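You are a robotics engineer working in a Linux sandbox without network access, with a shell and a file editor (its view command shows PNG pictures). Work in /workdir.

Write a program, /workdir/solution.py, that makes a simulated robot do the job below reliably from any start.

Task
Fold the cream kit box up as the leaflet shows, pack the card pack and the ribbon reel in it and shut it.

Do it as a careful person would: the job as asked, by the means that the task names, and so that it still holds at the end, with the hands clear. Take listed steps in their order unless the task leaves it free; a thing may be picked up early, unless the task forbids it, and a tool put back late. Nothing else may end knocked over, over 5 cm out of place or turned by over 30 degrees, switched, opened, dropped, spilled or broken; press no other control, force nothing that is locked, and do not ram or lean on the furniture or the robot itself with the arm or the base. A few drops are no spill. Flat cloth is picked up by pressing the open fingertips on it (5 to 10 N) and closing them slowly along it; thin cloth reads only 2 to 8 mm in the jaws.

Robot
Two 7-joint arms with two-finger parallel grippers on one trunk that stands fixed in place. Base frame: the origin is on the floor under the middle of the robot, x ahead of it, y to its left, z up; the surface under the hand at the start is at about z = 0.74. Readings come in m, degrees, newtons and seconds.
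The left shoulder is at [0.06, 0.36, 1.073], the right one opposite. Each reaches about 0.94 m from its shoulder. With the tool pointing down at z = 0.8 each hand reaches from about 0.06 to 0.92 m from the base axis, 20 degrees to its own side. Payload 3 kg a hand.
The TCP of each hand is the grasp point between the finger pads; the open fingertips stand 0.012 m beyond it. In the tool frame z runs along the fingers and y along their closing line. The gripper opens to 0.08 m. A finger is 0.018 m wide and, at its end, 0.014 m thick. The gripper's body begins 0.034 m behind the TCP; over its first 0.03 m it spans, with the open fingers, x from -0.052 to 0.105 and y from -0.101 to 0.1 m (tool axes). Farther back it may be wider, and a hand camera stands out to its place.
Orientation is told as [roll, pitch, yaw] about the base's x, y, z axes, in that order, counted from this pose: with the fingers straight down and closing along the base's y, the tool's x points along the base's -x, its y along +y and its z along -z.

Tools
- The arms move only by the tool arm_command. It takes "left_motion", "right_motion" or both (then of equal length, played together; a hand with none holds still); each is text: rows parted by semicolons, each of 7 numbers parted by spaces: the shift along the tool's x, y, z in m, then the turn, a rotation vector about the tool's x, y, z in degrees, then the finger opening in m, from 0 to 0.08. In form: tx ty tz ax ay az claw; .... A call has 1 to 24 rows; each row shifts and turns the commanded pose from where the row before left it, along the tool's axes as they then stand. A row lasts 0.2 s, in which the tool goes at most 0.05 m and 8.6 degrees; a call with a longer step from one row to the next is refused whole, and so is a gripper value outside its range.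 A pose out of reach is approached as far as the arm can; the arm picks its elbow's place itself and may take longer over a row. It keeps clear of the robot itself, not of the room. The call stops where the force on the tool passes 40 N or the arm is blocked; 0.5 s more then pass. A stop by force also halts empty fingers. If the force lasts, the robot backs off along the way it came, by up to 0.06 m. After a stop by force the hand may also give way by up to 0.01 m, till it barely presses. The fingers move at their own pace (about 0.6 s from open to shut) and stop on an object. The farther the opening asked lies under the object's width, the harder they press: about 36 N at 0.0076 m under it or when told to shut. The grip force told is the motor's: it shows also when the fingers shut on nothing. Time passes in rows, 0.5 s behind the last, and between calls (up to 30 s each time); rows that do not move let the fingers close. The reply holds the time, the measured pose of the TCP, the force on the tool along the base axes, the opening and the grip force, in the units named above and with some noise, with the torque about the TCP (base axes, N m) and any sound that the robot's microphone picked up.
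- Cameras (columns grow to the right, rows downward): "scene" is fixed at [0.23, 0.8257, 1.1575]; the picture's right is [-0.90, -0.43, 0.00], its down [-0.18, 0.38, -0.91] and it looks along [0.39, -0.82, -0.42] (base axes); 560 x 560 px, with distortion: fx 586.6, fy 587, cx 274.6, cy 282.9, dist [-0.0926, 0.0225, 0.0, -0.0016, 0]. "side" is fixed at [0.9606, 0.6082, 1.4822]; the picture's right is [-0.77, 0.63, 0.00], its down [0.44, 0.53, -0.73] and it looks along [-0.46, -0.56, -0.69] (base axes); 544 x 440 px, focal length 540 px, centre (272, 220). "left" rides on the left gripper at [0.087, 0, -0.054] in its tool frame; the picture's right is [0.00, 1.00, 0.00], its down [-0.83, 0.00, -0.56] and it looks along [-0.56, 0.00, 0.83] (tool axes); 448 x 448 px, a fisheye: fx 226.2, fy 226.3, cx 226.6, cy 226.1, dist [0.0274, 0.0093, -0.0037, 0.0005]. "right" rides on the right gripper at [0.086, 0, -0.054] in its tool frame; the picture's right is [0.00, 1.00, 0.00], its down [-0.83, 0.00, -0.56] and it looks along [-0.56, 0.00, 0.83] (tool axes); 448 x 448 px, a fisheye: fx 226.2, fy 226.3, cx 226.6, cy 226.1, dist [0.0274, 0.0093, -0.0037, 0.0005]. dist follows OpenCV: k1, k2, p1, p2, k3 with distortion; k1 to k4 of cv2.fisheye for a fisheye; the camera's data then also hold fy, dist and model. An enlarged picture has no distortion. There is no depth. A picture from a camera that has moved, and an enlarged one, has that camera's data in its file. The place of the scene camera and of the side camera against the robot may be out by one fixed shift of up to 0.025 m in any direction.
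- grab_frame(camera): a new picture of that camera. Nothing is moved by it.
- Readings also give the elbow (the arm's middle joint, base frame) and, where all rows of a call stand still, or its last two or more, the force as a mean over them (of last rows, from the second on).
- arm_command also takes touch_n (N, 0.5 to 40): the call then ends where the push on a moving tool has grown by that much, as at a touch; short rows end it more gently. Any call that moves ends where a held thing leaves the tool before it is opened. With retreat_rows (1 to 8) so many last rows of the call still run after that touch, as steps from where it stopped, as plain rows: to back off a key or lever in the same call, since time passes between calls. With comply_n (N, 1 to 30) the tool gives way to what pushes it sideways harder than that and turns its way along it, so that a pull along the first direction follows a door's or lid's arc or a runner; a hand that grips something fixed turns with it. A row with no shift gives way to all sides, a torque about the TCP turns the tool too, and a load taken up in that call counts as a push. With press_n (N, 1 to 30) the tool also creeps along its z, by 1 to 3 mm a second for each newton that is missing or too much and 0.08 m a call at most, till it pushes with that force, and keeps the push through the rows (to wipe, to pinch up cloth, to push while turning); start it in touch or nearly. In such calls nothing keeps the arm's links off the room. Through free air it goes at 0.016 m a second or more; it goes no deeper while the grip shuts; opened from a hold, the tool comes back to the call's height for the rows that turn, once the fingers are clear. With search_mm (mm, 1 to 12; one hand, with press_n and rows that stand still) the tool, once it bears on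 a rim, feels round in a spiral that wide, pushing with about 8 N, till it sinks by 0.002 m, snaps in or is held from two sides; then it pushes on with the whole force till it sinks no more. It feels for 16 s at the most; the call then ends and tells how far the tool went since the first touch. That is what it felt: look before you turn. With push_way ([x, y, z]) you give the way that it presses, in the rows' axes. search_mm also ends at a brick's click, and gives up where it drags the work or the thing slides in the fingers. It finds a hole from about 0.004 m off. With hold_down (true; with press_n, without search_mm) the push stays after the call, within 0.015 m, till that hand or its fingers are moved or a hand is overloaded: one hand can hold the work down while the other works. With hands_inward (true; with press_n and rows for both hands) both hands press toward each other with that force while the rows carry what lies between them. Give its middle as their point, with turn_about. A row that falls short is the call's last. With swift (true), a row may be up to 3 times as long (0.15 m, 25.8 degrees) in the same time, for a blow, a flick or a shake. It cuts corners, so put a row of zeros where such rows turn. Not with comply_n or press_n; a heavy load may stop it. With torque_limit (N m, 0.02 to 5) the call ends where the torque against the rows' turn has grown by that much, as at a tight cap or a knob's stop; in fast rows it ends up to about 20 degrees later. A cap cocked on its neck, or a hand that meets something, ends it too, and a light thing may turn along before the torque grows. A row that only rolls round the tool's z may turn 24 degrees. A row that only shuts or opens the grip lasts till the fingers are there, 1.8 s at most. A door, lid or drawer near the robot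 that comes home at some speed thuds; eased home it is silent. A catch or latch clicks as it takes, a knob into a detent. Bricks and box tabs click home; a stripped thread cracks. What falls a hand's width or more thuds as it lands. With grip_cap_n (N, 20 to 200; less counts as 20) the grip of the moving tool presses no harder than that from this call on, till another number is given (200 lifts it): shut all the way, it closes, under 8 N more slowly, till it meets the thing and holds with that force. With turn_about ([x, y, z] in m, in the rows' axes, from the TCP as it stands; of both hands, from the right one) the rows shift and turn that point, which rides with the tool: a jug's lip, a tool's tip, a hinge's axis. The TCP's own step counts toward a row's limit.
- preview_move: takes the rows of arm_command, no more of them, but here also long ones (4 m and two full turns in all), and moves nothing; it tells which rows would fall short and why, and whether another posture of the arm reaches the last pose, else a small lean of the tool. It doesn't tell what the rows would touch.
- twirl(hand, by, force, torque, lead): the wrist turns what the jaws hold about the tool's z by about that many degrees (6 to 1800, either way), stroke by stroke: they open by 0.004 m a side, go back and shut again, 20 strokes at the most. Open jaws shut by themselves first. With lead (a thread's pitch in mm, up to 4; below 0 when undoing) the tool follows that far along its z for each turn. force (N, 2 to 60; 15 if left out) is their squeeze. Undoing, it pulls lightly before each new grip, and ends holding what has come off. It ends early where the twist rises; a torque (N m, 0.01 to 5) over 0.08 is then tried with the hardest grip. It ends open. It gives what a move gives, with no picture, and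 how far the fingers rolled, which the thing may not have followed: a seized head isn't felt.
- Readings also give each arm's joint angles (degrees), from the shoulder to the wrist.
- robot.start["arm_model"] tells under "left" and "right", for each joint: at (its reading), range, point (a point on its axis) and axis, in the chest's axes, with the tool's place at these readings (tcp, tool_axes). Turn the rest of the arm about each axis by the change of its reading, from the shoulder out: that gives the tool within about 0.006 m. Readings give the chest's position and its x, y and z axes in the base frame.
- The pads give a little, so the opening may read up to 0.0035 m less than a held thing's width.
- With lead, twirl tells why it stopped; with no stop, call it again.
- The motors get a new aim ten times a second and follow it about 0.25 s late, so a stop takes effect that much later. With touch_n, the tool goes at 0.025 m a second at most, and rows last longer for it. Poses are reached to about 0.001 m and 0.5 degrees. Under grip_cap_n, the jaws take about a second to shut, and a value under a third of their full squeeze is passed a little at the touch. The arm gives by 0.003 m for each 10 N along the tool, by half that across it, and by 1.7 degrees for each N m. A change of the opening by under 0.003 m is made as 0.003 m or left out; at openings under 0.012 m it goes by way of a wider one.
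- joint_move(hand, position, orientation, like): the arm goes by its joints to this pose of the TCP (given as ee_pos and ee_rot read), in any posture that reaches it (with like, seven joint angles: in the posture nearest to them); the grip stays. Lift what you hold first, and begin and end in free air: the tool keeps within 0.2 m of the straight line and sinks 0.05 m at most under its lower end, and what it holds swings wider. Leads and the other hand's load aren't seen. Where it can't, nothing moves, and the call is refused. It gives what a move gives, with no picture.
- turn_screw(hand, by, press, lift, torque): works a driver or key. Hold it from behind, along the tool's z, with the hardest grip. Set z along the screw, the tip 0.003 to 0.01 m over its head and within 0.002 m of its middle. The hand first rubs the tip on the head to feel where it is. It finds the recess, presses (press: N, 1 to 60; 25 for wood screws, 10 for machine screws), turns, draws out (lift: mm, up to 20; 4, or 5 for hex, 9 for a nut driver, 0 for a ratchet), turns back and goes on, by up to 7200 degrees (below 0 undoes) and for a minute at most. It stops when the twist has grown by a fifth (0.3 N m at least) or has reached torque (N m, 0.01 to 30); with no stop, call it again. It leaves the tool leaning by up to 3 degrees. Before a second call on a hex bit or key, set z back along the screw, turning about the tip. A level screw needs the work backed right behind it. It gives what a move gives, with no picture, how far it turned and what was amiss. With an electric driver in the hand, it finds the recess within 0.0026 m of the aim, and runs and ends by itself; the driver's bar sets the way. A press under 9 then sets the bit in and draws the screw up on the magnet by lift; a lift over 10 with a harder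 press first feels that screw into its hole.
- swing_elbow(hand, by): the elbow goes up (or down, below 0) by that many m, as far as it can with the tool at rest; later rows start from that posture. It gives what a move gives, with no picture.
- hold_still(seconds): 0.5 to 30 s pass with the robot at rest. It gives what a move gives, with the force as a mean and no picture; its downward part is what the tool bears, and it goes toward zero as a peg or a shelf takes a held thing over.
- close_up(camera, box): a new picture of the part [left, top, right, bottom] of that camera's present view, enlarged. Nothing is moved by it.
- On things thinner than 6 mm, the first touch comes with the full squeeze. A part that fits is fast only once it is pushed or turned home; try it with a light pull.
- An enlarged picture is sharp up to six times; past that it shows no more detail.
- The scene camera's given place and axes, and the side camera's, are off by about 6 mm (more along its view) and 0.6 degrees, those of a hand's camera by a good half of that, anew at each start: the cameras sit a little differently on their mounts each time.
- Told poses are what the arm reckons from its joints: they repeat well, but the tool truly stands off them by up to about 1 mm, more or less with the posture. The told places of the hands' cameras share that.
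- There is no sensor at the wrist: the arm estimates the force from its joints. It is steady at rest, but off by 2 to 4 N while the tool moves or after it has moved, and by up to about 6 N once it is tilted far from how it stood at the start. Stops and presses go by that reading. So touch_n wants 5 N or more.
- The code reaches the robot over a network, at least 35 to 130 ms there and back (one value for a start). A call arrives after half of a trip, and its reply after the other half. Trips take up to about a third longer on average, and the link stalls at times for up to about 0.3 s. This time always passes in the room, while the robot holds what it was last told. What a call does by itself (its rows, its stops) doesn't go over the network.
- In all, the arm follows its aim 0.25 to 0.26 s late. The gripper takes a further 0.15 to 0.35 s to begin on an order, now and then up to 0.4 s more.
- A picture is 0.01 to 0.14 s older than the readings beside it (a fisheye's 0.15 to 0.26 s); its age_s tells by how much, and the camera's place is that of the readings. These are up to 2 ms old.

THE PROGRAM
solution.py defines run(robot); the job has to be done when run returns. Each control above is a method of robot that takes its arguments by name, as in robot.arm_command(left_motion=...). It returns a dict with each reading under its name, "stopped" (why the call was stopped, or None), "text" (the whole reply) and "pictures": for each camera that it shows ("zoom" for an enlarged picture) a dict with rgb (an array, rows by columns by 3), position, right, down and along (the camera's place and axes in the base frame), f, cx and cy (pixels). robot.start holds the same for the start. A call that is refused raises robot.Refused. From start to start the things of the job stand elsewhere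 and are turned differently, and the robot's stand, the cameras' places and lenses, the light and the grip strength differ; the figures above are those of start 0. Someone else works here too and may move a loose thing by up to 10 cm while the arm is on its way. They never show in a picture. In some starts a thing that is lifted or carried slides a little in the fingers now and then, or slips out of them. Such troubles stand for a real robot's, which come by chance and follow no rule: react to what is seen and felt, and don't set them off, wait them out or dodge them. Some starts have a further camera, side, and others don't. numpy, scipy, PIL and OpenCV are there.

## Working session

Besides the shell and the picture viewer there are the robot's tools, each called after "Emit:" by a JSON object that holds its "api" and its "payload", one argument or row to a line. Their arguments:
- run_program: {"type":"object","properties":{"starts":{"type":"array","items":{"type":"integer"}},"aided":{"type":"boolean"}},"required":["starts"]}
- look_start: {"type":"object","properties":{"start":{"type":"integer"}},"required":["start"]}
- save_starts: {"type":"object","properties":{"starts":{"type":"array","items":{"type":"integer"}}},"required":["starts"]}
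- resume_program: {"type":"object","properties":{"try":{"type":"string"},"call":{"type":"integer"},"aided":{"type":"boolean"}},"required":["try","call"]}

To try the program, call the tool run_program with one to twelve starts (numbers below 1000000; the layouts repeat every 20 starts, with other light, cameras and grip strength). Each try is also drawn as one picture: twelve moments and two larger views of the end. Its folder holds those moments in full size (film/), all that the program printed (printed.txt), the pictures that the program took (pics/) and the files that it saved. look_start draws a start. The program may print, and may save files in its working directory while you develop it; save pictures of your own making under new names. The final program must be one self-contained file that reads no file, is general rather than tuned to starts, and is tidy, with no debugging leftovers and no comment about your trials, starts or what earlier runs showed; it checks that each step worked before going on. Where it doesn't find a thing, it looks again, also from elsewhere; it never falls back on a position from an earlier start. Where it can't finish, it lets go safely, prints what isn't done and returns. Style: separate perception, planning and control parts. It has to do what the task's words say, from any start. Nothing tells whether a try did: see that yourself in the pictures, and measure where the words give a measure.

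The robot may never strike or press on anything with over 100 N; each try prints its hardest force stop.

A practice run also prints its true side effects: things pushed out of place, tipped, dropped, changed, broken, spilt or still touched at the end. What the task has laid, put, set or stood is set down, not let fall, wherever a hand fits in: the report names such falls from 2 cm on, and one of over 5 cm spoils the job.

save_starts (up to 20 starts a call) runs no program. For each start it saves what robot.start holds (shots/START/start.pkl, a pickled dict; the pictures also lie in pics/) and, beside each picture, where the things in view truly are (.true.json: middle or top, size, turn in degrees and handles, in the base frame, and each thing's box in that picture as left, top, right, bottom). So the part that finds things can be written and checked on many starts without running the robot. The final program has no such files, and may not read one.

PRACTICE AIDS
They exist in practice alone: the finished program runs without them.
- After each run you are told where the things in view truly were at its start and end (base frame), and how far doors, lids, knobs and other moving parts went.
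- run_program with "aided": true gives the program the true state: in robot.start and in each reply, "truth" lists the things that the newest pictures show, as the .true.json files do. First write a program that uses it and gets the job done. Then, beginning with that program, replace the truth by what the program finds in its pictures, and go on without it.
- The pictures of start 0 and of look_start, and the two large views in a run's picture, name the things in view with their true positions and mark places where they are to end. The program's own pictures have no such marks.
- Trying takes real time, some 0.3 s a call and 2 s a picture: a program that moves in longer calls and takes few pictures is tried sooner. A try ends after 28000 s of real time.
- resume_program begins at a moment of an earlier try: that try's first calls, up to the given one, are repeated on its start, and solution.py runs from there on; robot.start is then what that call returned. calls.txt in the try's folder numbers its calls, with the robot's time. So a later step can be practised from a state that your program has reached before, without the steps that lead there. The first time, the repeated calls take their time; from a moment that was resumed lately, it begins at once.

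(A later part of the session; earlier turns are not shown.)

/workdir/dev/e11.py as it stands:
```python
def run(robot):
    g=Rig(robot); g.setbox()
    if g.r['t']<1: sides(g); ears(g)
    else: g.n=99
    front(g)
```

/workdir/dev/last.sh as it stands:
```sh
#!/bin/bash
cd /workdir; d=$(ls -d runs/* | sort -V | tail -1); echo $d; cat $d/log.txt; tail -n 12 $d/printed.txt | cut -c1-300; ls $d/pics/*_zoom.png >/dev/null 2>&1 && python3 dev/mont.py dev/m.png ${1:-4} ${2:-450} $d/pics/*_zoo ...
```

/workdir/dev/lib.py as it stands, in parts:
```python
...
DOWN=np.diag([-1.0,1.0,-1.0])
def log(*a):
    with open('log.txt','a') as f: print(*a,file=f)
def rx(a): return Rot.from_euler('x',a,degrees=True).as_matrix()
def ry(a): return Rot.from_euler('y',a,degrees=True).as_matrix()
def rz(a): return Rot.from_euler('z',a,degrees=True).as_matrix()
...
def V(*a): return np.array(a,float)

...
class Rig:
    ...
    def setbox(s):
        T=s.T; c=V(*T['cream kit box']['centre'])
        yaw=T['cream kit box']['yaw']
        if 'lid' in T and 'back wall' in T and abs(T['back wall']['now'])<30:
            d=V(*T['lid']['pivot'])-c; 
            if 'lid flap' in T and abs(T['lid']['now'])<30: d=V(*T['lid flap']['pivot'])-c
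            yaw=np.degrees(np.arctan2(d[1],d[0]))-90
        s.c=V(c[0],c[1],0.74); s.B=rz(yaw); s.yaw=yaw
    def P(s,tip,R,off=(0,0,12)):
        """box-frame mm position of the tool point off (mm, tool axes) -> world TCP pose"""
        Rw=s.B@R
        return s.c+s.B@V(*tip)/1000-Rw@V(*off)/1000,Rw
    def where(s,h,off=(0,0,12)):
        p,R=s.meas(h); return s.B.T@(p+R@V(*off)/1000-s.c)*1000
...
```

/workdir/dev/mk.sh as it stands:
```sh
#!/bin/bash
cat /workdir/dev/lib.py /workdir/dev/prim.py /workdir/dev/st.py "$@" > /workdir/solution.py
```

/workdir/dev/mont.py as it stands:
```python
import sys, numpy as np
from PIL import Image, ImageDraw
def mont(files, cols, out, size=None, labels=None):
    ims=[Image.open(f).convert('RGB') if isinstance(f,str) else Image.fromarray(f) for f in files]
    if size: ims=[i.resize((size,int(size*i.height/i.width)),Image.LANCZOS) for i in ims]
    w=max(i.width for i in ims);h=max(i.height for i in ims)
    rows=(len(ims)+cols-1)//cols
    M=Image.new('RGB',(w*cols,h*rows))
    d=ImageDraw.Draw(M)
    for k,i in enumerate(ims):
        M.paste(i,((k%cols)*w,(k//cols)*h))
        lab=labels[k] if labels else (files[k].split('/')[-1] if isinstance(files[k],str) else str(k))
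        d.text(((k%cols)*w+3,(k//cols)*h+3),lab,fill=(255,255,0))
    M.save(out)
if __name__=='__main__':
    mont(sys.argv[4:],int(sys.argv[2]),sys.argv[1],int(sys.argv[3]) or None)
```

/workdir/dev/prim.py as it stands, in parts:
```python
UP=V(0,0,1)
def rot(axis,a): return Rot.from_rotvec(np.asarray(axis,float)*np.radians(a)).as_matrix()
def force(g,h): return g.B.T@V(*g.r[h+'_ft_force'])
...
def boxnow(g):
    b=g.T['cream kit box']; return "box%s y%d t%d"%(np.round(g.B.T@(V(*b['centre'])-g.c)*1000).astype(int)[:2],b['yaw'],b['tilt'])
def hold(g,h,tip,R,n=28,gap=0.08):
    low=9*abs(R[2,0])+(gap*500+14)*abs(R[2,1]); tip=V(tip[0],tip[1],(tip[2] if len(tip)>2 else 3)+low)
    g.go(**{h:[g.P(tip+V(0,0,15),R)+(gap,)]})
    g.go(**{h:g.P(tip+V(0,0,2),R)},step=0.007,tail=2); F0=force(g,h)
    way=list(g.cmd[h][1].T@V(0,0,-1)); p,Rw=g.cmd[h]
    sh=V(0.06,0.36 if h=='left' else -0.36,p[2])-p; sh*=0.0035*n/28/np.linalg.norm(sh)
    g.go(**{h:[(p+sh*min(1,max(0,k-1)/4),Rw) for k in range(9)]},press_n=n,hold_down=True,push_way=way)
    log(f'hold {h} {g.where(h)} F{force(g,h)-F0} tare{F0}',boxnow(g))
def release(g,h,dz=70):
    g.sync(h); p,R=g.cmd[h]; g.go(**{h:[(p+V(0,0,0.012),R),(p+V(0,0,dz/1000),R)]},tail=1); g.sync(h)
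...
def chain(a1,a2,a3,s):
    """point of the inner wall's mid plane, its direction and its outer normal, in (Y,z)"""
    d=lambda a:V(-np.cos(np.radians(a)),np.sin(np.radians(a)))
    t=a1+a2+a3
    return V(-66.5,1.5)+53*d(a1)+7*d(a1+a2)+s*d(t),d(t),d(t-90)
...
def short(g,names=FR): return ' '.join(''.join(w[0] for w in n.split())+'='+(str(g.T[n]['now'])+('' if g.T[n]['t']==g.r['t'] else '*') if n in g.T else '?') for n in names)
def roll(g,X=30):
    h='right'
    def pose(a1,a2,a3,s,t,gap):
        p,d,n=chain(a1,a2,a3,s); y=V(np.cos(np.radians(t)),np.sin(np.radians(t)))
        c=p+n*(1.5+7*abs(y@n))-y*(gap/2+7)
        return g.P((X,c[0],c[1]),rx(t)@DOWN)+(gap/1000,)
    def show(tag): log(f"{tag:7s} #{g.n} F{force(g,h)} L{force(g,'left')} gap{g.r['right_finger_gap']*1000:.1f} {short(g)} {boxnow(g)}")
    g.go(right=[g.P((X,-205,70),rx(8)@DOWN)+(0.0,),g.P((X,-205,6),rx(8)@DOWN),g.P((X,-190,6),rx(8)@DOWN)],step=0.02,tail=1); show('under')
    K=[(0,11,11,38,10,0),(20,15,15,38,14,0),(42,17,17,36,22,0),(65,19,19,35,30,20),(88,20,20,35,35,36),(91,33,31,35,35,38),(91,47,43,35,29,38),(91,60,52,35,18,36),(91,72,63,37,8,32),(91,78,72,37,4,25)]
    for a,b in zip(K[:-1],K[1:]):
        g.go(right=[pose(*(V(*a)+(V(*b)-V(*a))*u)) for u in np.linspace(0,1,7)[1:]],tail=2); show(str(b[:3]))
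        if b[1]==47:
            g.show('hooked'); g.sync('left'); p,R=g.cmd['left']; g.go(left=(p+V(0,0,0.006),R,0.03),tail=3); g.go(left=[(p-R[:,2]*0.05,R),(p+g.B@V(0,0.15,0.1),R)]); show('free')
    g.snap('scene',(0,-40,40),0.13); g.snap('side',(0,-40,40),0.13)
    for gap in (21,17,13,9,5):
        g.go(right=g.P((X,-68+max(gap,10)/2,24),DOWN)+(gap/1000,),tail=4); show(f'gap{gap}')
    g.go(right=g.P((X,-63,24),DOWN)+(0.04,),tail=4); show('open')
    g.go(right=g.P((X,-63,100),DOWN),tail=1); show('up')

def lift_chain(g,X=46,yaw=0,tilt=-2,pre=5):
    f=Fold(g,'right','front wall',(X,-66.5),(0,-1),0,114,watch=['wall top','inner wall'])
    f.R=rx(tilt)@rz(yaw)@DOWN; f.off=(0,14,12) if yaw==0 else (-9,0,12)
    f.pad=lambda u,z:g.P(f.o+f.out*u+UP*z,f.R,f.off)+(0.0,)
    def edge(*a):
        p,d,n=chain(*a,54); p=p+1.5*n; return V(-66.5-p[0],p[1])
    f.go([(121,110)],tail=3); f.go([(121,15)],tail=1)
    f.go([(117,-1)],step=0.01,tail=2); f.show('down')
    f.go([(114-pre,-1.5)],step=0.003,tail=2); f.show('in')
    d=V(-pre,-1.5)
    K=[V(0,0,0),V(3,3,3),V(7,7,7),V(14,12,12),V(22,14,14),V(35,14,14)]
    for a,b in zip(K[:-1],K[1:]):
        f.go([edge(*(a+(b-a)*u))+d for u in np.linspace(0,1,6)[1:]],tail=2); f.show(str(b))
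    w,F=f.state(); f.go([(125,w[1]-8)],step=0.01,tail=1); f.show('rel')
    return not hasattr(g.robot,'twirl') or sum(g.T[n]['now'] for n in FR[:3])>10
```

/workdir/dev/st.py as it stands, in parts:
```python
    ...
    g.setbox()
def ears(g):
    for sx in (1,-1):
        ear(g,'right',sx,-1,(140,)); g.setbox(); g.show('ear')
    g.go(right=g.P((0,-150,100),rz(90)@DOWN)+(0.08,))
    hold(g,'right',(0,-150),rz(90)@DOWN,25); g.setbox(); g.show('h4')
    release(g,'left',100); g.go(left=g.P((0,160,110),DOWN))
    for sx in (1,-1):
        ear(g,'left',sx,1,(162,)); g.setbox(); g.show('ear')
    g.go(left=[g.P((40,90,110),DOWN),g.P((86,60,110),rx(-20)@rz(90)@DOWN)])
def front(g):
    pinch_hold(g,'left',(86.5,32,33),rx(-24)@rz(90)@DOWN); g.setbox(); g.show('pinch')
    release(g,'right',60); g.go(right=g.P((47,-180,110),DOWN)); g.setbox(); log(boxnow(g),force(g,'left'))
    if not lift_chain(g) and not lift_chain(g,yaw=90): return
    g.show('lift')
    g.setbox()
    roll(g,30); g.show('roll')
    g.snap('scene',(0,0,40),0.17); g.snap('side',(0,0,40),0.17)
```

```bash
cd /workdir; dev/last.sh 2 500 | tail -n +7
```

```text
down    #108 uz=[116.6  -0.3] F[1.6 0.6] M=-0.07 front wall=-0.0 wall top=-0.5 inner wall=0.4 box[0 0] y5 t0
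in      #109 uz=[112.4  -0.3] F[9.8 4.1] M=-0.48 front wall=-0.0 wall top=-0.5 inner wall=0.4 box[1 0] y5 t0
[3. 3. 3.] #110 uz=[111.3  10.3] F[ 8.  -1.4] M=0.23 front wall=3.1 wall top=2.4 inner wall=2.0 box[1 1] y5 t0
[7. 7. 7.] #111 uz=[107.8  25.5] F[ 5.9 -2.1] M=0.37 front wall=7.0 wall top=6.5 inner wall=5.8 box[1 1] y5 t0
[14. 12. 12.] #112 uz=[97.3 48.1] F[ 6.9 -0.4] M=0.36 front wall=10.5 wall top=16.1 inner wall=14.0 box[1 1] y5 t0
[22. 14. 14.] #113 uz=[85.2 65.1] F[ 2.4 -1.8] M=0.30 front wall=-0.1 wall top=2.7 inner wall=-1.6 box[1 1] y5 t0
[35. 14. 14.] #114 uz=[67.8 83.9] F[ 1.8 -2.6] M=0.32 front wall=-0.1 wall top=2.7 inner wall=-1.6 box[1 1] y5 t0
rel     #115 uz=[124.1  76.7] F[-0.8  0.5] M=-0.12 front wall=-0.1 wall top=2.7 inner wall=-1.6 box[1 1] y5 t0
down    #118 uz=[116.7   0.3] F[1. 1.] M=-0.12 front wall=-0.0 wall top=2.7 inner wall=-1.6 box[1 1] y5 t0
in      #119 uz=[112.3  -0.3] F[8.2 0.7] M=-0.09 front wall=-0.1 wall top=2.7 inner wall=-1.6 box[1 1] y5 t0
[3. 3. 3.] #120 uz=[110.9  11.8] F[7.5 0. ] M=0.08 front wall=1.5 wall top=7.5 inner wall=2.5 box[1 2] y5 t0
[7. 7. 7.] #121 uz=[107.4  27.7] F[6.1 1.1] M=0.04 front wall=5.9 wall top=11.7 inner wall=6.1 box[1 2] y5 t0
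[14. 12. 12.] #122 uz=[95.6 49.1] F[ 0.9 -0.5] M=0.09 front wall=-0.0 wall top=2.9 inner wall=-1.1 box[1 2] y5 t0
[22. 14. 14.] #123 uz=[85.1 65.7] F[ 1.8 -1.3] M=0.23 front wall=-0.0 wall top=2.9 inner wall=-1.1 box[1 2] y5 t0
[35. 14. 14.] #124 uz=[68.1 84.1] F[ 2.5 -0.1] M=0.22 front wall=-0.0 wall top=2.9 inner wall=-1.1 box[1 2] y5 t0
rel     #125 uz=[124.5  77.6] F[0.7 0.7] M=-0.04 front wall=-0.0 wall top=2.9 inner wall=-1.1 box[1 2] y5 t0
```

```bash
cd /workdir; cat >> dev/prim.py <<'E'
class Panel:
    """closed fingers, outer face toward the hinge"""
    def __init__(s,g,h,name,hinge,out,yaw,r,watch=(),lean=0):
        s.g,s.h,s.r=g,h,r; s.o=V(*hinge,0); s.out=V(*out,0); s.watch=[name,*watch]; s.name=name
        R0=rot(s.out,lean)@rz(yaw)@DOWN; s.off=(0,-14*np.sign(R0[:,1]@s.out),12); s.R0=R0; s.tilt=-2
    def pose(s,u,z,t=None): return s.g.P(s.o+s.out*u+UP*z,rot(np.cross(UP,s.out),s.tilt if t is None else t)@s.R0,s.off)+(0.0,)
    def go(s,pts,**kw): return s.g.go(**{s.h:[s.pose(*p) for p in pts]},**kw)
    def state(s):
        w=s.g.where(s.h,s.off)-s.o; F=force(s.g,s.h); return V(w@s.out,w[2]),V(F@s.out,F[2])
    def show(s,tag):
        w,F=s.state(); log(f"{tag:6s} #{s.g.n} uz={w} F{F} {short(s.g,s.watch)} {boxnow(s.g)}")
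    def arc(s,th,r):
        t=np.radians(th); return V(r*np.cos(t)+1.5*np.sin(t),1.5+r*np.sin(t)-1.5*np.cos(t))
    def bite(s,N=14,stops=(8,17,30,50),above=70):
        r=s.r; log('--- bite',s.name)
        s.go([(r+7,above)],tail=2); s.go([(r+7,10)],tail=2); w0,F0=s.state()
        c=V(r-4,-1.0); s.go([(r+6,-0.5),c],step=0.004,tail=2)
        for i in range(3):
            w,F=s.state(); miss=N-(F-F0)[0]
            if miss<2 or not hasattr(s.g.robot,'twirl'): break
            c=c-V(min(miss*0.36,4),0); s.go([c],tail=2)
        s.show('in'); w,F=s.state(); o=V(w[0]-r,0); d=c-o-s.arc(0,r); pre=-d[0]; t0=0; dz=d[1]
        for t1 in stops:
            s.go([o+s.arc(t,r)-pre*V(np.cos(np.radians(t)),0.8*np.sin(np.radians(t)))+V(0,dz) for t in np.linspace(t0,t1,5)[1:]],tail=2); s.show(f'up{t1}'); t0=t1
            w,F=s.state(); t=np.radians(t1); pre+=np.clip((N*(1-max(0,t1-20)/90)-(F-F0)@V(np.cos(t),np.sin(t)))*0.3,-2.5,2.5)
        s.go([(r+7,w[1]+4)],step=0.01,tail=1); s.show('rel')
    def sweep(s,top=155,above=None,rr=None):
        r=s.r; rr=rr or r-11; log('--- sweep',s.name); s.tilt=0
        if above: s.go([(r+7,above)],tail=2)
        s.go([(r+7,15),(r+5,4)],step=0.02)
        s.go([s.arc(t,r)-V(0,max(0,9-(t-10)*0.1)) for t in range(14,61,4)]+[(r*0.28,rr),(1.5,rr)],step=0.01,tail=2); s.show('90')
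        s.go([s.arc(t,rr) for t in np.linspace(90,top,8)],step=0.01,tail=2); s.show(f'o{top}')
        s.go([s.arc(t,rr) for t in np.linspace(top,90,6)]+[(r-10,rr)],step=0.02,tail=2); s.show('rel')
        s.go([(r-10,90)])
E
python3 - <<'E'
s=open('/workdir/dev/st.py').read()
i=s.index('def ears(')
s='''YH,YW=40,-30
def sides(g):
    RL=rx(-37)@rz(90)@DOWN
    g.go(left=g.P((0,140,120),RL)+(0.08,),right=g.P((0,-200,160),DOWN)+(0.0,))
    hold(g,'left',(0,YH),RL,30); g.show('h1'); g.setbox()
    Panel(g,'right','wall top',(0,-121),(0,-1),0,56.5,watch=['front wall','inner wall']).bite(N=15,stops=(10,22,36,55)); g.setbox(); g.show('chain')
    for sx,name in ((1,'right side'),(-1,'left side')):
        g.go(right=g.P((0,-150,90),rz(90)@DOWN))
        f=Panel(g,'right',name,(sx*86.5,YW),(sx,0),90,53); g.go(right=g.P((sx*160,-100,80),f.R0)); f.bite(N=13,above=50)
        g.go(right=g.P((sx*160,-100,80),f.R0)); g.setbox(); g.show(name)
    release(g,'left',20); g.setbox()
    hold(g,'left',(0,155),RL,30); g.show('h3'); g.setbox()
    Panel(g,'right','left side',(-86.5,30),(-1,0),90,53,watch=['left front ear']).sweep(152,70); g.show('sweepL')
    g.setbox()
    Panel(g,'right','right side',(86.5,30),(1,0),90,53,watch=['right front ear']).sweep(152,90); g.show('sweepR')
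    g.setbox()
'''+s[i:]
s=s.replace("g.P((0,-150,100),rz(90)@DOWN)+(0.08,))\n    hold(g,'right',(0,-150)","g.P((0,-108,100),rz(90)@DOWN)+(0.08,),tail=3)\n    hold(g,'right',(0,-108)")
s=s.replace("    if not lift_chain(g) and not lift_chain(g,yaw=90): return\n    g.show('lift')\n","")
open('/workdir/dev/st.py','w').write(s)
s=open('/workdir/dev/prim.py').read()
i=s.index("    K=[(0,11,11"); j=s.index("\n",i)
s=s[:i]+"    K=[(0,22,0,42,10,0),(20,30,10,38,14,0),(42,32,12,36,22,0),(65,34,12,35,30,20),(88,35,12,35,35,36),(91,55,12,35,35,38),(91,78,14,35,29,38),(91,92,20,35,18,36),(91,92,43,37,8,32),(91,92,58,37,4,25)]"+s[j:]
s=s.replace("if b[1]==47:","if b[1]==78:")
open('/workdir/dev/prim.py','w').write(s)
E
for v in "40,-30" "35,-20" "25,-20"; do sed -i "1s/.*/YH,YW=$v/" dev/st.py; dev/mk.sh dev/e11.py; echo $v; python3 dev/dry.py 16 | head -${n:-12}; n=4; done
```

```text
40,-30
h1           t=8 hands(100, 'cam', 'bar') arms(131, 'w6', 'bar') lim(26, 'r', 4) err0
chain        t=21 hands(50, 'stalk', 'bar') arms(110, 'w6', 'bar') lim(41, 'r', 4) err0
right side   t=40 hands(12, 'cam', 'bar') arms(26, 'w6', 'w6') lim(39, 'r', 2) err0
left side    t=56 hands(10, 'cam', 'bar') arms(60, 'w6', 'l7') lim(22, 'r', 4) err0
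h3           t=62 hands(68, 'stalk', 'bar') arms(125, 'w6', 'pilot') lim(41, 'l', 4) err0
sweepL       t=75 hands(32, 'cam', 'block') arms(59, 'cam', 'l7') lim(26, 'r', 4) err0
sweepR       t=90 hands(33, 'cam', 'block') arms(63, 'cam', 'l7') lim(32, 'r', 2) err0
ear          t=105 hands(58, 'stalk', 'bar') arms(130, 'cam', 'l7') lim(38, 'r', 2) err0
ear          t=121 hands(59, 'stalk', 'bar') arms(128, 'cam', 'l7') lim(24, 'r', 4) err0
h4           t=128 hands(131, 'stalk', 'block') arms(178, 'cam', 'l7') lim(32, 'r', 4) err0
ear          t=152 hands(2, 'bar', 'pilot') arms(15, 'bar', 'l7') lim(35, 'l', 4) err0
ear          t=170 hands(-1, 'bar', 'block') arms(19, 'bar', 'l7') lim(19, 'l', 4) err0
35,-20
h1           t=8 hands(95, 'cam', 'bar') arms(126, 'w6', 'bar') lim(26, 'r', 4) err0
chain        t=21 hands(46, 'stalk', 'bar') arms(106, 'w6', 'bar') lim(41, 'r', 4) err0
right side   t=40 hands(11, 'cam', 'bar') arms(13, 'w6', 'w6') lim(38, 'r', 2) err0
left side    t=57 hands(5, 'cam', 'bar') arms(48, 'w6', 'l7') lim(22, 'r', 4) err0
25,-20
h1           t=8 hands(85, 'cam', 'bar') arms(116, 'w6', 'bar') lim(26, 'r', 4) err0
chain        t=21 hands(40, 'cam', 'bar') arms(98, 'w6', 'bar') lim(41, 'r', 4) err0
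right side   t=40 hands(11, 'cam', 'bar') arms(3, 'w6', 'w6') lim(38, 'r', 2) err0
left side    t=57 hands(5, 'cam', 'bar') arms(39, 'w6', 'l7') lim(22, 'r', 4) err0
```

```bash
cd /workdir; sed -i "1s/.*/YH,YW=40,-30/; s/hold(g,'right',(0,-108),rz(90)@DOWN/hold(g,'right',(0,-108),rx(17)@rz(90)@DOWN/" dev/st.py; dev/mk.sh dev/e11.py; python3 dev/dry.py 16 | tail -6
```

```text
h4           t=128 hands(145, 'stalk', 'f1') arms(206, 'cam', 'l7') lim(32, 'r', 4) err0
ear          t=152 hands(15, 'bar', 'block') arms(55, 'bar', 'l7') lim(35, 'l', 4) err0
ear          t=170 hands(13, 'bar', 'block') arms(57, 'bar', 'l7') lim(19, 'l', 4) err0
pinch        t=181 hands(54, 'cam', 'block') arms(94, 'cam', 'l7') lim(25, 'l', 7) err0
hooked       t=200 hands(14, 'cam', 'bar') arms(46, 'w6', 'bar') lim(44, 'r', 4) err0
roll         t=220 hands(14, 'cam', 'bar') arms(49, 'w6', 'bar') lim(32, 'l', 7) err0
```

Emit:
{"api": "run_program", "payload": {
  "starts": [16],
  "aided": true
}}

```text
start 16: the program ran to its end; ended at 225 s after 106 calls; force stops 1, the hardest at 45 N; side effects: kitbox inner is still touched; picture: runs/027_start16/film.png
truly, at the start (base frame, m): cream kit box middle [0.537, 0.017, 0.741], turned 4.0 degrees; card pack middle [0.539, -0.259, 0.756], turned -85.0 degrees; cream kit box inside top [0.536, 0.019, 0.743], turned 4.0 degrees; ribbon reel middle [0.669, -0.255, 0.756], turned -88.0 degrees; cream kit box right back ear middle [0.643, 0.117, 0.741], turned to 0.0 degrees (shut 90.0, open 0.0); cream kit box right lid wing middle [0.625, 0.208, 0.741], turned to 0.0 degrees (shut 90.0, open 0.0); cream kit box right side middle [0.649, 0.025, 0.741], turned to -0.0 degrees (shut 90.0, open 0.0); cream kit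 box back wall middle [0.53, 0.11, 0.741], turned to -0.0 degrees (shut 90.0, open 0.0); cream kit box lid middle [0.524, 0.198, 0.741], turned to -0.0 degrees (shut 90.0, open 0.0); leaflet middle [0.888, -0.013, 0.873], turned -93.0 degrees; cream kit box right front ear middle [0.656, -0.067, 0.741], turned to -0.0 degrees (shut 90.0, open 0.0); cream kit box lid flap middle [0.519, 0.281, 0.741], turned to 0.0 degrees (shut 90.0, open 0.0); goods board middle [0.609, -0.257, 0.744], turned -88.0 degrees; cream kit box left back ear middle [0.417, 0.102, 0.741], turned to 0.0 degrees (shut 90.0, open 0.0); cream kit box front wall middle [0.543, -0.076, 0.741], turned to -0.0 degrees (shut 90.0, open 0.0); cream kit box left lid wing middle [0.423, 0.194, 0.741], turned to 0.0 degrees (shut 90.0, open 0.0)
truly, at the end (base frame, m): cream kit box middle [0.538, 0.029, 0.741], turned 5.0 degrees; card pack middle [0.539, -0.259, 0.756], turned -85.0 degrees; cream kit box inside top [0.538, 0.03, 0.743], turned 5.0 degrees; ribbon reel middle [0.669, -0.255, 0.756], turned -88.0 degrees; cream kit box wall top middle [0.544, -0.036, 0.798], turned to 31.7 degrees (shut 90.0, open 0.0); cream kit box inner wall middle [0.541, -0.008, 0.803], turned to 52.5 degrees (shut 90.0, open 0.0); cream kit box right front ear middle [0.602, -0.029, 0.77], turned to 90.4 degrees (shut 90.0, open 0.0); cream kit box front wall middle [0.544, -0.038, 0.768], turned to 90.5 degrees (shut 90.0, open 0.0); cream kit box right side middle [0.626, 0.036, 0.768], turned to 86.7 degrees (shut 90.0, open 0.0); cream kit box left front ear middle [0.477, -0.029, 0.774], turned to 111.4 degrees (shut 90.0, open 0.0); cream kit box right back ear middle [0.592, 0.1, 0.77], turned to 83.3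 degrees (shut 90.0, open 0.0); cream kit box right lid wing middle [0.624, 0.221, 0.742], turned to 0.3 degrees (shut 90.0, open 0.0); cream kit box left side middle [0.446, 0.021, 0.767], turned to 76.3 degrees (shut 90.0, open 0.0); cream kit box left back ear middle [0.468, 0.09, 0.774], turned to 82.0 degrees (shut 90.0, open 0.0); cream kit box lid middle [0.523, 0.209, 0.742], turned to -0.0 degrees (shut 90.0, open 0.0); cream kit box back wall middle [0.531, 0.121, 0.741], turned to 0.0 degrees (shut 90.0, open 0.0)
truly, parts that move: cream kit box right back ear turns from 90 (shut) to 0 (open) degrees: 0 at the start, -6.2 to 158 on the way, 83.3 at the end; cream kit box right lid wing turns from 90 (shut) to 0 (open) degrees: 0 at the start, 0 to 0.3 on the way, 0.3 at the end; cream kit box right side turns from 90 (shut) to 0 (open) degrees: -0 at the start, -0 to 140.4 on the way, 86.7 at the end; cream kit box back wall turns from 90 (shut) to 0 (open) degrees: -0 at the start, -0.1 to 0.4 on the way, 0 at the end; cream kit box lid turns from 90 (shut) to 0 (open) degrees: -0 at the start, -0.2 to 0.1 on the way, -0 at the end; cream kit box right front ear turns from 90 (shut) to 0 (open) degrees: -0 at the start, -6.2 to 136.8 on the way, 90.4 at the end; cream kit box lid flap turns from 90 (shut) to 0 (open) degrees: 0 at the start, 0 to 0.1 on the way, 0.1 at the end; cream kit box left back ear turns from 90 (shut) to 0 (open) degrees: 0 at the start, -8.6 to 156.3 on the way, 82 at the end
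```

```bash
cd /workdir; dev/last.sh 4 450 | grep -v "^ear\|^0 \|^---"
```

```text
runs/027_start16
hold left [ 0.  39.4  8.1] F[ 1.4 -3.6 31.4] tare[-1.3  3.  -0.7] box[0 0] y4 t0
h1         #4 t=8 L [ 0.  39.4  8.1] e[0. 0. 0.] F[ 0.1 -0.6 30.7] box[0 0 1] y4 t0
in     #9 uz=[54.5 -0.3] F[15.   3.9] wt=-0.0 fw=-0.0 iw=-0.0 box[0 1] y4 t0
up10   #10 uz=[52.6  7.1] F[12.8  0. ] wt=2.5 fw=1.4 iw=2.3 box[-1  2] y4 t0
up22   #11 uz=[49.5 17.2] F[13.8  1. ] wt=6.9 fw=2.5 iw=6.6 box[-1  3] y4 t0
up36   #12 uz=[43.1 28.9] F[15.5  4.1] wt=15.4 fw=-0.1 iw=17.4 box[-1  3] y4 t0
up55   #13 uz=[30.8 42.6] F[11.6  8.3] wt=14.7 fw=-0.1 iw=39.7 box[-1  3] y4 t0
rel    #14 uz=[64.  46.2] F[-0.3  0.1] wt=2.0 fw=0.0 iw=15.4 box[-1  3] y4 t0
chain      #14 t=24 R [   1.  -202.    46.7] e[-0.4 -0.5 -0.4] F[-1.2  0.3  0.1] box[0 0 1] y4 t0
in     #22 uz=[49.8 -0.4] F[13.1 -0.1] rs=0.3 box[-2  0] y3 t0
up8    #23 uz=[48.7  6.5] F[11.7  0. ] rs=7.7 box[-2 -1] y3 t0
up17   #24 uz=[47.2 13.2] F[12.5 -1.9] rs=15.2 box[-2 -1] y3 t0
up30   #25 uz=[42.6 24.8] F[12.1  1.5] rs=28.6 box[-2 -1] y3 t0
up50   #26 uz=[32.2 38.8] F[10.4  4.1] rs=47.5 box[-2 -1] y3 t0
rel    #27 uz=[59.7 42.1] F[0.1 1.5] rs=19.9 box[-2 -1] y3 t0
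right side #28 t=48 R [163.3 -97.5  79.2] e[ 0.4  0.3 -0.8] F[-0.5 -0.4 -0.5] box[0 0 1] y3 t0
in     #34 uz=[51.8 -0.2] F[13.4 12.7] ls=0.1 box[0 0] y3 t0
up8    #35 uz=[50.9  3.1] F[ 8.8 -0.2] ls=3.7 box[1 0] y3 t0
up17   #36 uz=[47.8  9.8] F[ 9.6 -2.8] ls=11.1 box[2 1] y4 t0
up30   #37 uz=[44.1 20.1] F[14.9  0.8] ls=22.7 box[3 1] y4 t0
up50   #38 uz=[33.6 35.7] F[13.5  8.5] ls=43.1 box[3 1] y4 t0
rel    #39 uz=[60.1 38. ] F[-0.3 -0.9] ls=17.2 box[3 1] y4 t0
left side  #40 t=67 R [-163.4  -99.7   78.2] e[ 0.9 -1.  -1.8] F[-1.  -1.2  0.6] box[0 0 1] y4 t0
hold left [  0.5 155.    7.8] F[ 2.4 -3.6 32.2] tare[-1.2  3.1 -1.9] box[0 1] y4 t0
h3         #44 t=73 L [  0.5 155.    7.8] e[0. 0. 0.] F[ 1.2 -0.5 30.3] box[0 1 2] y4 t0
90     #47 uz=[ 1.7 41. ] F[2.9 2.6] ls=89.0 lfe=-0.0 box[0 0] y4 t0
o152   #48 uz=[-33.6  25.3] F[12.8 12.7] ls=142.0 lfe=-8.6 box[1 0] y4 t0
rel    #49 uz=[42.1 40.8] F[ 0.6 -1.2] ls=73.8 lfe=-0.7 box[1 0] y4 t0
sweepL     #50 t=87 R [-143.3   29.3   88.2] e[ 0.2 -0.7 -1.8] F[ 0.3 -1.6  1. ] box[1 0 2] y4 t0
90     #53 uz=[ 2.4 41.3] F[1.7 3.4] rs=87.7 rfe=-0.0 box[-1  0] y4 t0
o152   #54 uz=[-32.3  26.9] F[ 7.4 12.3] rs=140.4 rfe=-6.2 box[-1  0] y4 t0
rel    #55 uz=[43.3 41.2] F[-1.5 -0.2] rs=73.1 rfe=-0.8 box[-1  0] y4 t0
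sweepR     #56 t=101 R [143.1  28.6  88.9] e[-0.4 -1.4 -1.1] F[-1.  -0.2 -0.1] box[-1  0  2] y4 t0
140     #60 F[-1.3 -1.7 -0.5] right front ear=136.8 right side=69.2 box[0 0] y4 t0
rel     #61 F[-1.6 -0.5 -0.7] right front ear=71.1 right side=68.6 box[0 0] y4 t0
140     #66 F[ 0.7 -1.9  0.4] left front ear=139.0 left side=71.2 box[0 0] y4 t0
rel     #67 F[ 2.5 -1.3 -0.6] left front ear=72.5 left side=71.2 box[0 0] y4 t0
hold right [  -1.2 -107.7    4.8] F[ 1.6  0.7 22.8] tare[-0.6  1.9  2.3] box[0 0] y4 t0
h4         #72 t=142 R [  -1.2 -107.7    4.8] e[0. 0. 0.] F[ 1.   2.6 25.1] box[0 0 2] y4 t0
162     #78 F[-1.6  1.4 -1.2] right back ear=158.0 right side=63.0 box[0 0] y4 t0
rel     #79 F[-1.4  0.2 -0.7] right back ear=83.5 right side=63.5 box[0 0] y4 t0
162     #84 F[-0.5  1.6 -1.2] left back ear=156.3 left side=63.9 box[0 0] y4 t0
rel     #85 F[-0.6  1.6  0.4] left back ear=82.2 left side=64.6 box[0 0] y4 t0
around box[0 0] y4 t0 fw=-0.2 wt=2.0 iw=15.3 ls=64.6 rs=63.5 lfe=72.4 rfe=71.0
pinched 0.0026 [-3.9  0.2  2.4] box[0 0] y4 t0
hold left [86.5 31.1 36.5] F[-4.9 -1.6 25.8] tare[ 0.7  2.6 -0.7] box[0 0] y4 t0 left side=64.6 right side=89.4
pinch      #91 t=198 L [86.5 31.1 36.5] e[0. 0. 0.] F[-4.2  0.9 25.1] box[0 0 1] y4 t0
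box[0 0] y4 t0 [-4.   0.7 24.3]
under   #94 F[-3.  -2.7 -0.6] L[-3.8  0.9 23.9] gap0.0 fw=-0.1 wt=2.0 iw=14.8 ls=64.6* rs=89.5 lfe=72.4 rfe=70.9 box[0 0] y4 t0
(20, 30, 10) #95 F[ 1.  -3.1  1.5] L[-1.   5.1 24.3] gap0.0 fw=11.0 wt=16.5 iw=39.5 ls=64.6* rs=88.8 lfe=72.4 rfe=71.4 box[1 4] y4 t0
(42, 32, 12) #96 F[-2.5 -2.4 -2.4] L[ 3.3  3.6 24.6] gap0.0 fw=25.5 wt=26.2 iw=40.9 ls=64.6* rs=85.2 lfe=72.4 rfe=74.1 box[1 4] y4 t0
(65, 34, 12) #97 F[ 1.4 -1.6  1. ] L[-4.5  5.2 26. ] gap20.3 fw=52.6 wt=24.1 iw=39.4 ls=64.6 rs=89.6 lfe=72.4 rfe=87.1 box[1 4] y4 t0
(88, 35, 12) #98 F[ 4.8 -1.9  3.7] L[-3.8  4.7 24. ] gap36.1 fw=76.7 wt=24.5 iw=40.1 ls=64.7 rs=89.8 lfe=85.1 rfe=88.8 box[1 4] y4 t0
(91, 55, 12) #99 F[-0.4 -1.3  6.8] L[-3.5  5.9 25.1] gap38.5 fw=90.5 wt=25.1 iw=40.9 ls=68.3 rs=89.9 lfe=106.1 rfe=90.0 box[1 3] y4 t0
(91, 78, 14) #100 F[-6.7 -9.  27.3] L[-2.3  5.4 24.6] gap39.3 fw=91.4 wt=28.0 iw=48.2 ls=71.1 rs=89.6 lfe=112.6 rfe=117.7 box[1 4] y4 t0
hooked     #100 t=219 R [ 29.6 -47.1  57.7] e[-0.4 -1.1 11. ] F[-6.7 -9.  27.3] box[1 4 1] y4 t0
free    #102 F[-3.3 -6.1 21.7] L[-1.5  0.6 -1.5] gap39.8 fw=91.3 wt=29.0 iw=53.1 ls=73.6 rs=89.6 lfe=115.9 rfe=112.9 box[2 4] y4 t0
(91, 92, 20) #103 F[-9.8 -2.9 36.1] L[-1.3  1.5 -1.7] gap38.0 fw=91.8 wt=33.0 iw=52.7 ls=76.2 rs=89.3 lfe=119.8 rfe=132.2 box[2 4] y4 t0
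ABORT stopped in row 2 (right hand): the force on the tool passed its limit at 45 N (the readings are from after the stop); the commanded pose is now the measured one [1.2, 19.6, 10.6, 126.4, 37.7, 33.4, 74.0] [0.3, 37.1, 30.4, 119.2, 0.5, 20.6, 18.7]
abort      #104 t=225 L [ 85.8 182.3 124. ] e[ -2.3  -1.4 -11.4] F[-1.3  2.8 -2.1] R [ 31.7 -43.4  57.8] e[ 1.7  4.8 27.9] F[ 0.4 -0.   7. ] box[3 8 1] y5 t0
```

View /workdir/dev/m.png

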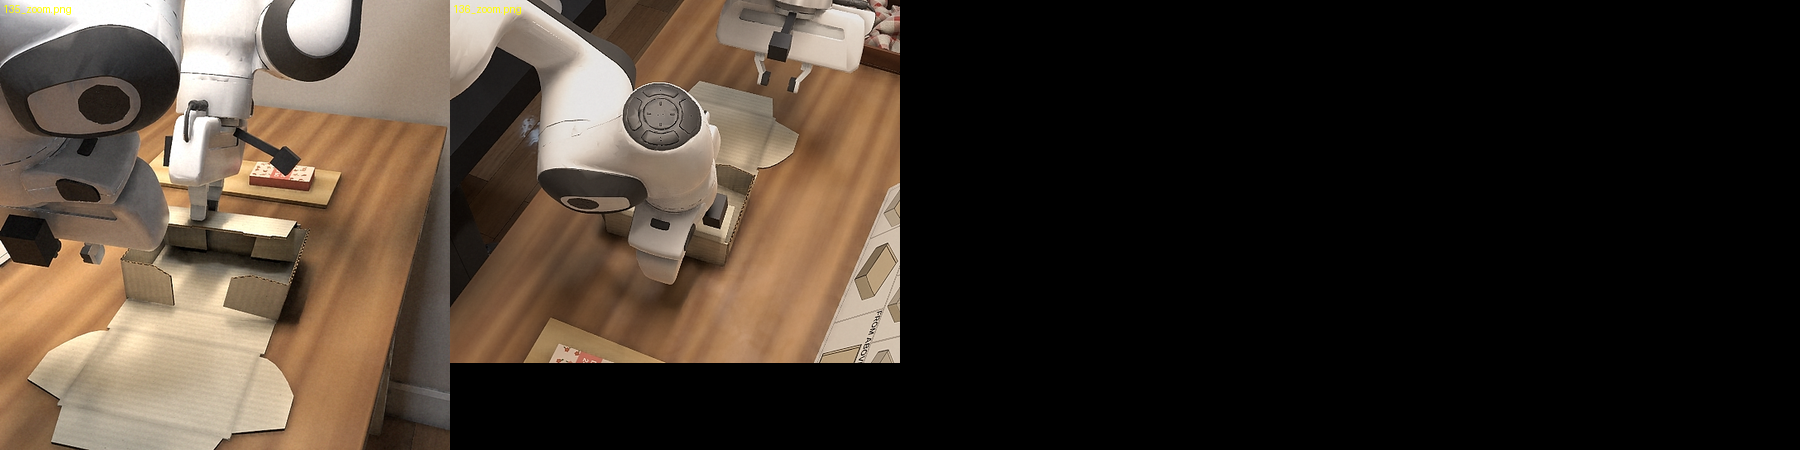

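```bash
cd /workdir; python3 - <<'E'
s=open('/workdir/dev/prim.py').read()
i=s.index('def roll('); j=s.index('def lift_chain'); k=s.index('class Panel')
s=s[:i]+'''def roll(g,sx=-1):
    h='right'
    def pose(a1,a2,a3,s,t,phi,XA,push=0):
        p,d,n=chain(a1,a2,a3,s); y=V(np.cos(np.radians(t)),np.sin(np.radians(t)))
        c=p+n*(1.5+9*abs(y@n)-push)
        return g.P((sx*(XA-80*np.cos(np.radians(phi))),c[0],c[1]),rx(t)@ry(sx*phi)@rz(90)@DOWN,(0,40*sx,12))+(0.08,)
    def show(tag): log(f"{tag:9s} #{g.n} F{force(g,h)} L{force(g,'left')} {short(g)} {boxnow(g)}")
    R=rx(8)@rz(90)@DOWN
    g.go(right=g.P((sx*72,-200,70),R)+(0.08,),tail=2); g.go(right=[g.P((sx*72,-200,10),R),g.P((sx*72,-186,10),R)],step=0.02,tail=1); show('under')
    K=[(0,6,22,38,8,0,112),(20,14,32,30,12,0,112),(42,16,34,22,18,10,114),(65,16,34,18,20,24,116),(86,16,34,18,20,28,116),(86,16,34,18,20,28,88),
       (90,30,42,22,20,28,88),(90,42,52,26,12,26,88),(90,60,62,32,4,20,89),(90,75,70,37,0,10,89),(90,84,78,38,-3,4,89),(90,88,85,38,-4,2,89),(90,90,90,38,-4,2,89),(90,90,90,38,-4,2,89,3),(90,90,90,38,-4,2,89,6)]
    K=[V(*(k+(0,))[:8]) for k in K]
    for a,b in zip(K[:-1],K[1:]):
        g.go(right=[pose(*(a+(b-a)*u)) for u in np.linspace(0,1,7)[1:]],tail=2); show(str(b[:3].astype(int)))
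    g.show('pushed')
    g.go(right=pose(90,90,90,38,-4,2,94,-12),tail=2); show('off')
    g.go(right=pose(90,90,90,-40,-4,2,94,-12),tail=1); show('up')
'''+s[k:]
open('/workdir/dev/prim.py','w').write(s)
s=open('/workdir/dev/st.py').read()
s=s.replace("stops=(10,22,36,55)","stops=(10,22,36,55,72)").replace("g.go(right=g.P((47,-180,110),DOWN)); ","").replace("roll(g,30)","roll(g)")
s=s.replace("release(g,'right',60)","release(g,'right',70)")
open('/workdir/dev/st.py','w').write(s)
E
dev/mk.sh dev/e11.py; python3 dev/dry.py 16 | tail -3
```

```text
pinch        t=183 hands(54, 'cam', 'block') arms(94, 'cam', 'l7') lim(25, 'l', 7) err0
pushed       t=217 hands(20, 'bar', 'block') arms(6, 'w6', 'l7') lim(1, 'r', 6) err0
roll         t=219 hands(19, 'bar', 'block') arms(0, 'w6', 'pilot') lim(46, 'r', 4) err0
```

Emit:
{"api": "run_program", "payload": {
  "starts": [16],
  "aided": true
}}

```text
start 16: the program ran to its end; ended at 232 s after 110 calls; force stops 0; side effects: kitbox right side is still touched; picture: runs/028_start16/film.png
truly, at the start (base frame, m): cream kit box middle [0.537, 0.017, 0.741], turned 4.0 degrees; card pack middle [0.539, -0.259, 0.756], turned -85.0 degrees; cream kit box inside top [0.536, 0.019, 0.743], turned 4.0 degrees; ribbon reel middle [0.669, -0.255, 0.756], turned -88.0 degrees; cream kit box right back ear middle [0.643, 0.117, 0.741], turned to 0.0 degrees (shut 90.0, open 0.0); cream kit box right lid wing middle [0.625, 0.208, 0.741], turned to 0.0 degrees (shut 90.0, open 0.0); cream kit box right side middle [0.649, 0.025, 0.741], turned to -0.0 degrees (shut 90.0, open 0.0); cream kit box back wall middle [0.53, 0.11, 0.741], turned to -0.0 degrees (shut 90.0, open 0.0); cream kit box lid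 middle [0.524, 0.198, 0.741], turned to -0.0 degrees (shut 90.0, open 0.0); leaflet middle [0.888, -0.013, 0.873], turned -93.0 degrees; cream kit box right front ear middle [0.656, -0.067, 0.741], turned to -0.0 degrees (shut 90.0, open 0.0); cream kit box lid flap middle [0.519, 0.281, 0.741], turned to 0.0 degrees (shut 90.0, open 0.0); goods board middle [0.609, -0.257, 0.744], turned -88.0 degrees; cream kit box left back ear middle [0.417, 0.102, 0.741], turned to 0.0 degrees (shut 90.0, open 0.0); cream kit box front wall middle [0.543, -0.076, 0.741], turned to -0.0 degrees (shut 90.0, open 0.0); cream kit box left lid wing middle [0.423, 0.194, 0.741], turned to 0.0 degrees (shut 90.0, open 0.0)
truly, at the end (base frame, m): cream kit box middle [0.538, 0.021, 0.741], turned 5.0 degrees; card pack middle [0.539, -0.259, 0.756], turned -85.0 degrees; cream kit box inside top [0.538, 0.022, 0.743], turned 5.0 degrees; ribbon reel middle [0.669, -0.255, 0.756], turned -88.0 degrees; cream kit box left front ear middle [0.478, -0.057, 0.775], turned to 71.6 degrees (shut 90.0, open 0.0); cream kit box right side middle [0.625, 0.027, 0.768], turned to 90.3 degrees (shut 90.0, open 0.0); cream kit box right back ear middle [0.59, 0.091, 0.768], turned to 83.6 degrees (shut 90.0, open 0.0); cream kit box left side middle [0.445, 0.013, 0.767], turned to 74.5 degrees (shut 90.0, open 0.0); cream kit box front wall middle [0.546, -0.072, 0.742], turned to -0.0 degrees (shut 90.0, open 0.0); cream kit box left back ear middle [0.468, 0.082, 0.775], turned to 82.5 degrees (shut 90.0, open 0.0); cream kit box wall top middle [0.548, -0.102, 0.742], turned to 4.1 degrees (shut 90.0, open 0.0); cream kit box back wall middle [0.531, 0.114, 0.742], turned to 0.3 degrees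 (shut 90.0, open 0.0); cream kit box right front ear middle [0.603, -0.047, 0.768], turned to 71.7 degrees (shut 90.0, open 0.0); cream kit box inner wall middle [0.55, -0.127, 0.757], turned to 31.2 degrees (shut 90.0, open 0.0); cream kit box right lid wing middle [0.625, 0.212, 0.742], turned to 0.3 degrees (shut 90.0, open 0.0); cream kit box lid middle [0.524, 0.201, 0.742], turned to -0.2 degrees (shut 90.0, open 0.0)
truly, parts that move: cream kit box right back ear turns from 90 (shut) to 0 (open) degrees: 0 at the start, -6.1 to 158.8 on the way, 83.6 at the end; cream kit box right lid wing turns from 90 (shut) to 0 (open) degrees: 0 at the start, 0 to 0.3 on the way, 0.3 at the end; cream kit box right side turns from 90 (shut) to 0 (open) degrees: -0 at the start, -0 to 140.2 on the way, 90.3 at the end; cream kit box back wall turns from 90 (shut) to 0 (open) degrees: -0 at the start, -0.2 to 0.3 on the way, 0.3 at the end; cream kit box lid turns from 90 (shut) to 0 (open) degrees: -0 at the start, -0.2 to 0.1 on the way, -0.2 at the end; cream kit box right front ear turns from 90 (shut) to 0 (open) degrees: -0 at the start, -6.1 to 137.7 on the way, 71.7 at the end; cream kit box lid flap turns from 90 (shut) to 0 (open) degrees: 0 at the start, 0 to 0.1 on the way, 0.1 at the end; cream kit box left back ear turns from 90 (shut) to 0 (open) degrees: 0 at the start, -8.7 to 156.9 on the way, 82.5 at the end
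```

```bash
cd /workdir; dev/last.sh 2 450 > /tmp/o; sed -n 9,11p /tmp/o; sed -n '/^pinch /,$p' /tmp/o
```

```text
up55   #12 uz=[31.7 43.6] F[10.   5.6] wt=18.5 fw=-0.1 iw=36.5 box[-1  2] y4 t0
up72   #13 uz=[16.3 51.2] F[6.  6.1] wt=16.4 fw=-0.1 iw=58.4 box[-1  2] y4 t0
rel    #14 uz=[64.  54.6] F[0.1 1.2] wt=4.9 fw=0.8 iw=26.4 box[-1  2] y4 t0
pinch      #90 t=196 L [86.9 30.9 35.7] e[0. 0. 0.] F[-6.3  1.9 25.5] box[0 0 1] y4 t0
box[0 0] y4 t0 [-5.2  1.1 24.7]
under     #93 F[ 0.8 -0.2  0.9] L[-4.8  0.8 24.5] fw=-0.1 wt=4.9 iw=26.2 ls=64.4* rs=89.5 lfe=71.8 rfe=71.4 box[0 0] y4 t0
[20 14 32] #94 F[ 1.3 -2.6 -2.3] L[-2.2  1.6 25. ] fw=11.5 wt=14.2 iw=46.2 ls=64.4 rs=88.7 lfe=71.7 rfe=71.9 box[0 2] y3 t0
[42 16 34] #95 F[ 1.1  0.6 -1.6] L[-4.6  2.3 25.4] fw=-0.1 wt=4.1 iw=31.3 ls=64.4 rs=89.8 lfe=71.7 rfe=71.7 box[1 2] y3 t0
[65 16 34] #96 F[ 0.1 -0.9  0.3] L[-4.5  1.9 25.4] fw=-0.1 wt=4.1 iw=31.3 ls=64.4 rs=89.9 lfe=71.7 rfe=71.7 box[1 2] y4 t0
[86 16 34] #97 F[1.2 0.8 0.6] L[-4.7  2.2 25.4] fw=-0.1 wt=4.1 iw=31.3 ls=64.4 rs=89.9 lfe=71.7 rfe=71.7 box[1 2] y4 t0
[86 16 34] #98 F[-0.5  1.8  0.2] L[-4.5  2.  25.4] fw=-0.1 wt=4.1 iw=31.3 ls=88.4 rs=90.0 lfe=71.7 rfe=71.7 box[1 2] y4 t0
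[90 30 42] #99 F[ 2.6 -0.3  2.2] L[-4.4  2.  25.2] fw=-0.0 wt=4.1 iw=31.3 ls=87.5 rs=90.0 lfe=71.7 rfe=71.7 box[1 1] y4 t0
[90 42 52] #100 F[-0.4 -1.1  1.3] L[-3.6  2.4 24.8] fw=-0.0 wt=4.1 iw=31.3 ls=85.5 rs=90.0 lfe=71.7 rfe=71.7 box[1 1] y4 t0
[90 60 62] #101 F[-0.6 -1.5  0.6] L[-3.2  2.1 25.4] fw=-0.0 wt=4.1 iw=31.3 ls=81.8 rs=90.1 lfe=71.7 rfe=71.7 box[2 1] y4 t0
[90 75 70] #102 F[-1.7  0.6 -0.8] L[-3.1  1.8 25.2] fw=-0.0 wt=4.1 iw=31.3 ls=79.3 rs=90.2 lfe=71.6 rfe=71.7 box[2 1] y4 t0
[90 84 78] #103 F[-1.1 -0.1 -0.3] L[-3.   2.  25.1] fw=-0.0 wt=4.1 iw=31.3 ls=80.9 rs=90.2 lfe=71.6 rfe=71.7 box[2 1] y4 t0
[90 88 85] #104 F[-1.2 -0.5  0.4] L[-2.8  1.9 25.1] fw=-0.0 wt=4.1 iw=31.3 ls=80.9 rs=90.2 lfe=71.6 rfe=71.7 box[2 1] y4 t0
[90 90 90] #105 F[-1.   1.1 -0.3] L[-2.9  1.8 25.1] fw=-0.0 wt=4.1 iw=31.3 ls=80.8 rs=90.3 lfe=71.6 rfe=71.7 box[2 1] y4 t0
[90 90 90] #106 F[-0.9  0.3 -2.1] L[-2.9  1.9 25.2] fw=-0.0 wt=4.1 iw=31.2 ls=80.7 rs=90.3 lfe=71.6 rfe=71.7 box[2 1] y5 t0
[90 90 90] #107 F[-1.4  0.3 -2.2] L[-2.6  1.8 24.8] fw=-0.0 wt=4.1 iw=31.2 ls=80.4 rs=90.3 lfe=71.6 rfe=71.7 box[2 1] y5 t0
pushed     #107 t=231 R [-49.2 -48.6  18.3] e[-0.7  6.3  3.2] F[-1.4  0.3 -2.2] box[2 1 1] y5 t0
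   !  out of reach, approached as far as the arm can: row 1 (row 1: the arm would meet the other arm; short by 0.005 m and 0.0 degrees)
ABORT None [12.9, 38.8, 14.5, 113.0, 36.3, 20.6, 84.3] [51.4, 31.7, -10.9, 127.4, 2.6, 19.7, -54.8]
abort      #108 t=232 L [88.3 31.8 35.2] e[ 1.4  1.  -0.6] F[-2.2  1.9 24.4] R [-53.  -34.9  17.9] e[0.6 2.  2.8] F[-0.3 -2.2 -0.5] box[2 1 1] y5 t0
```

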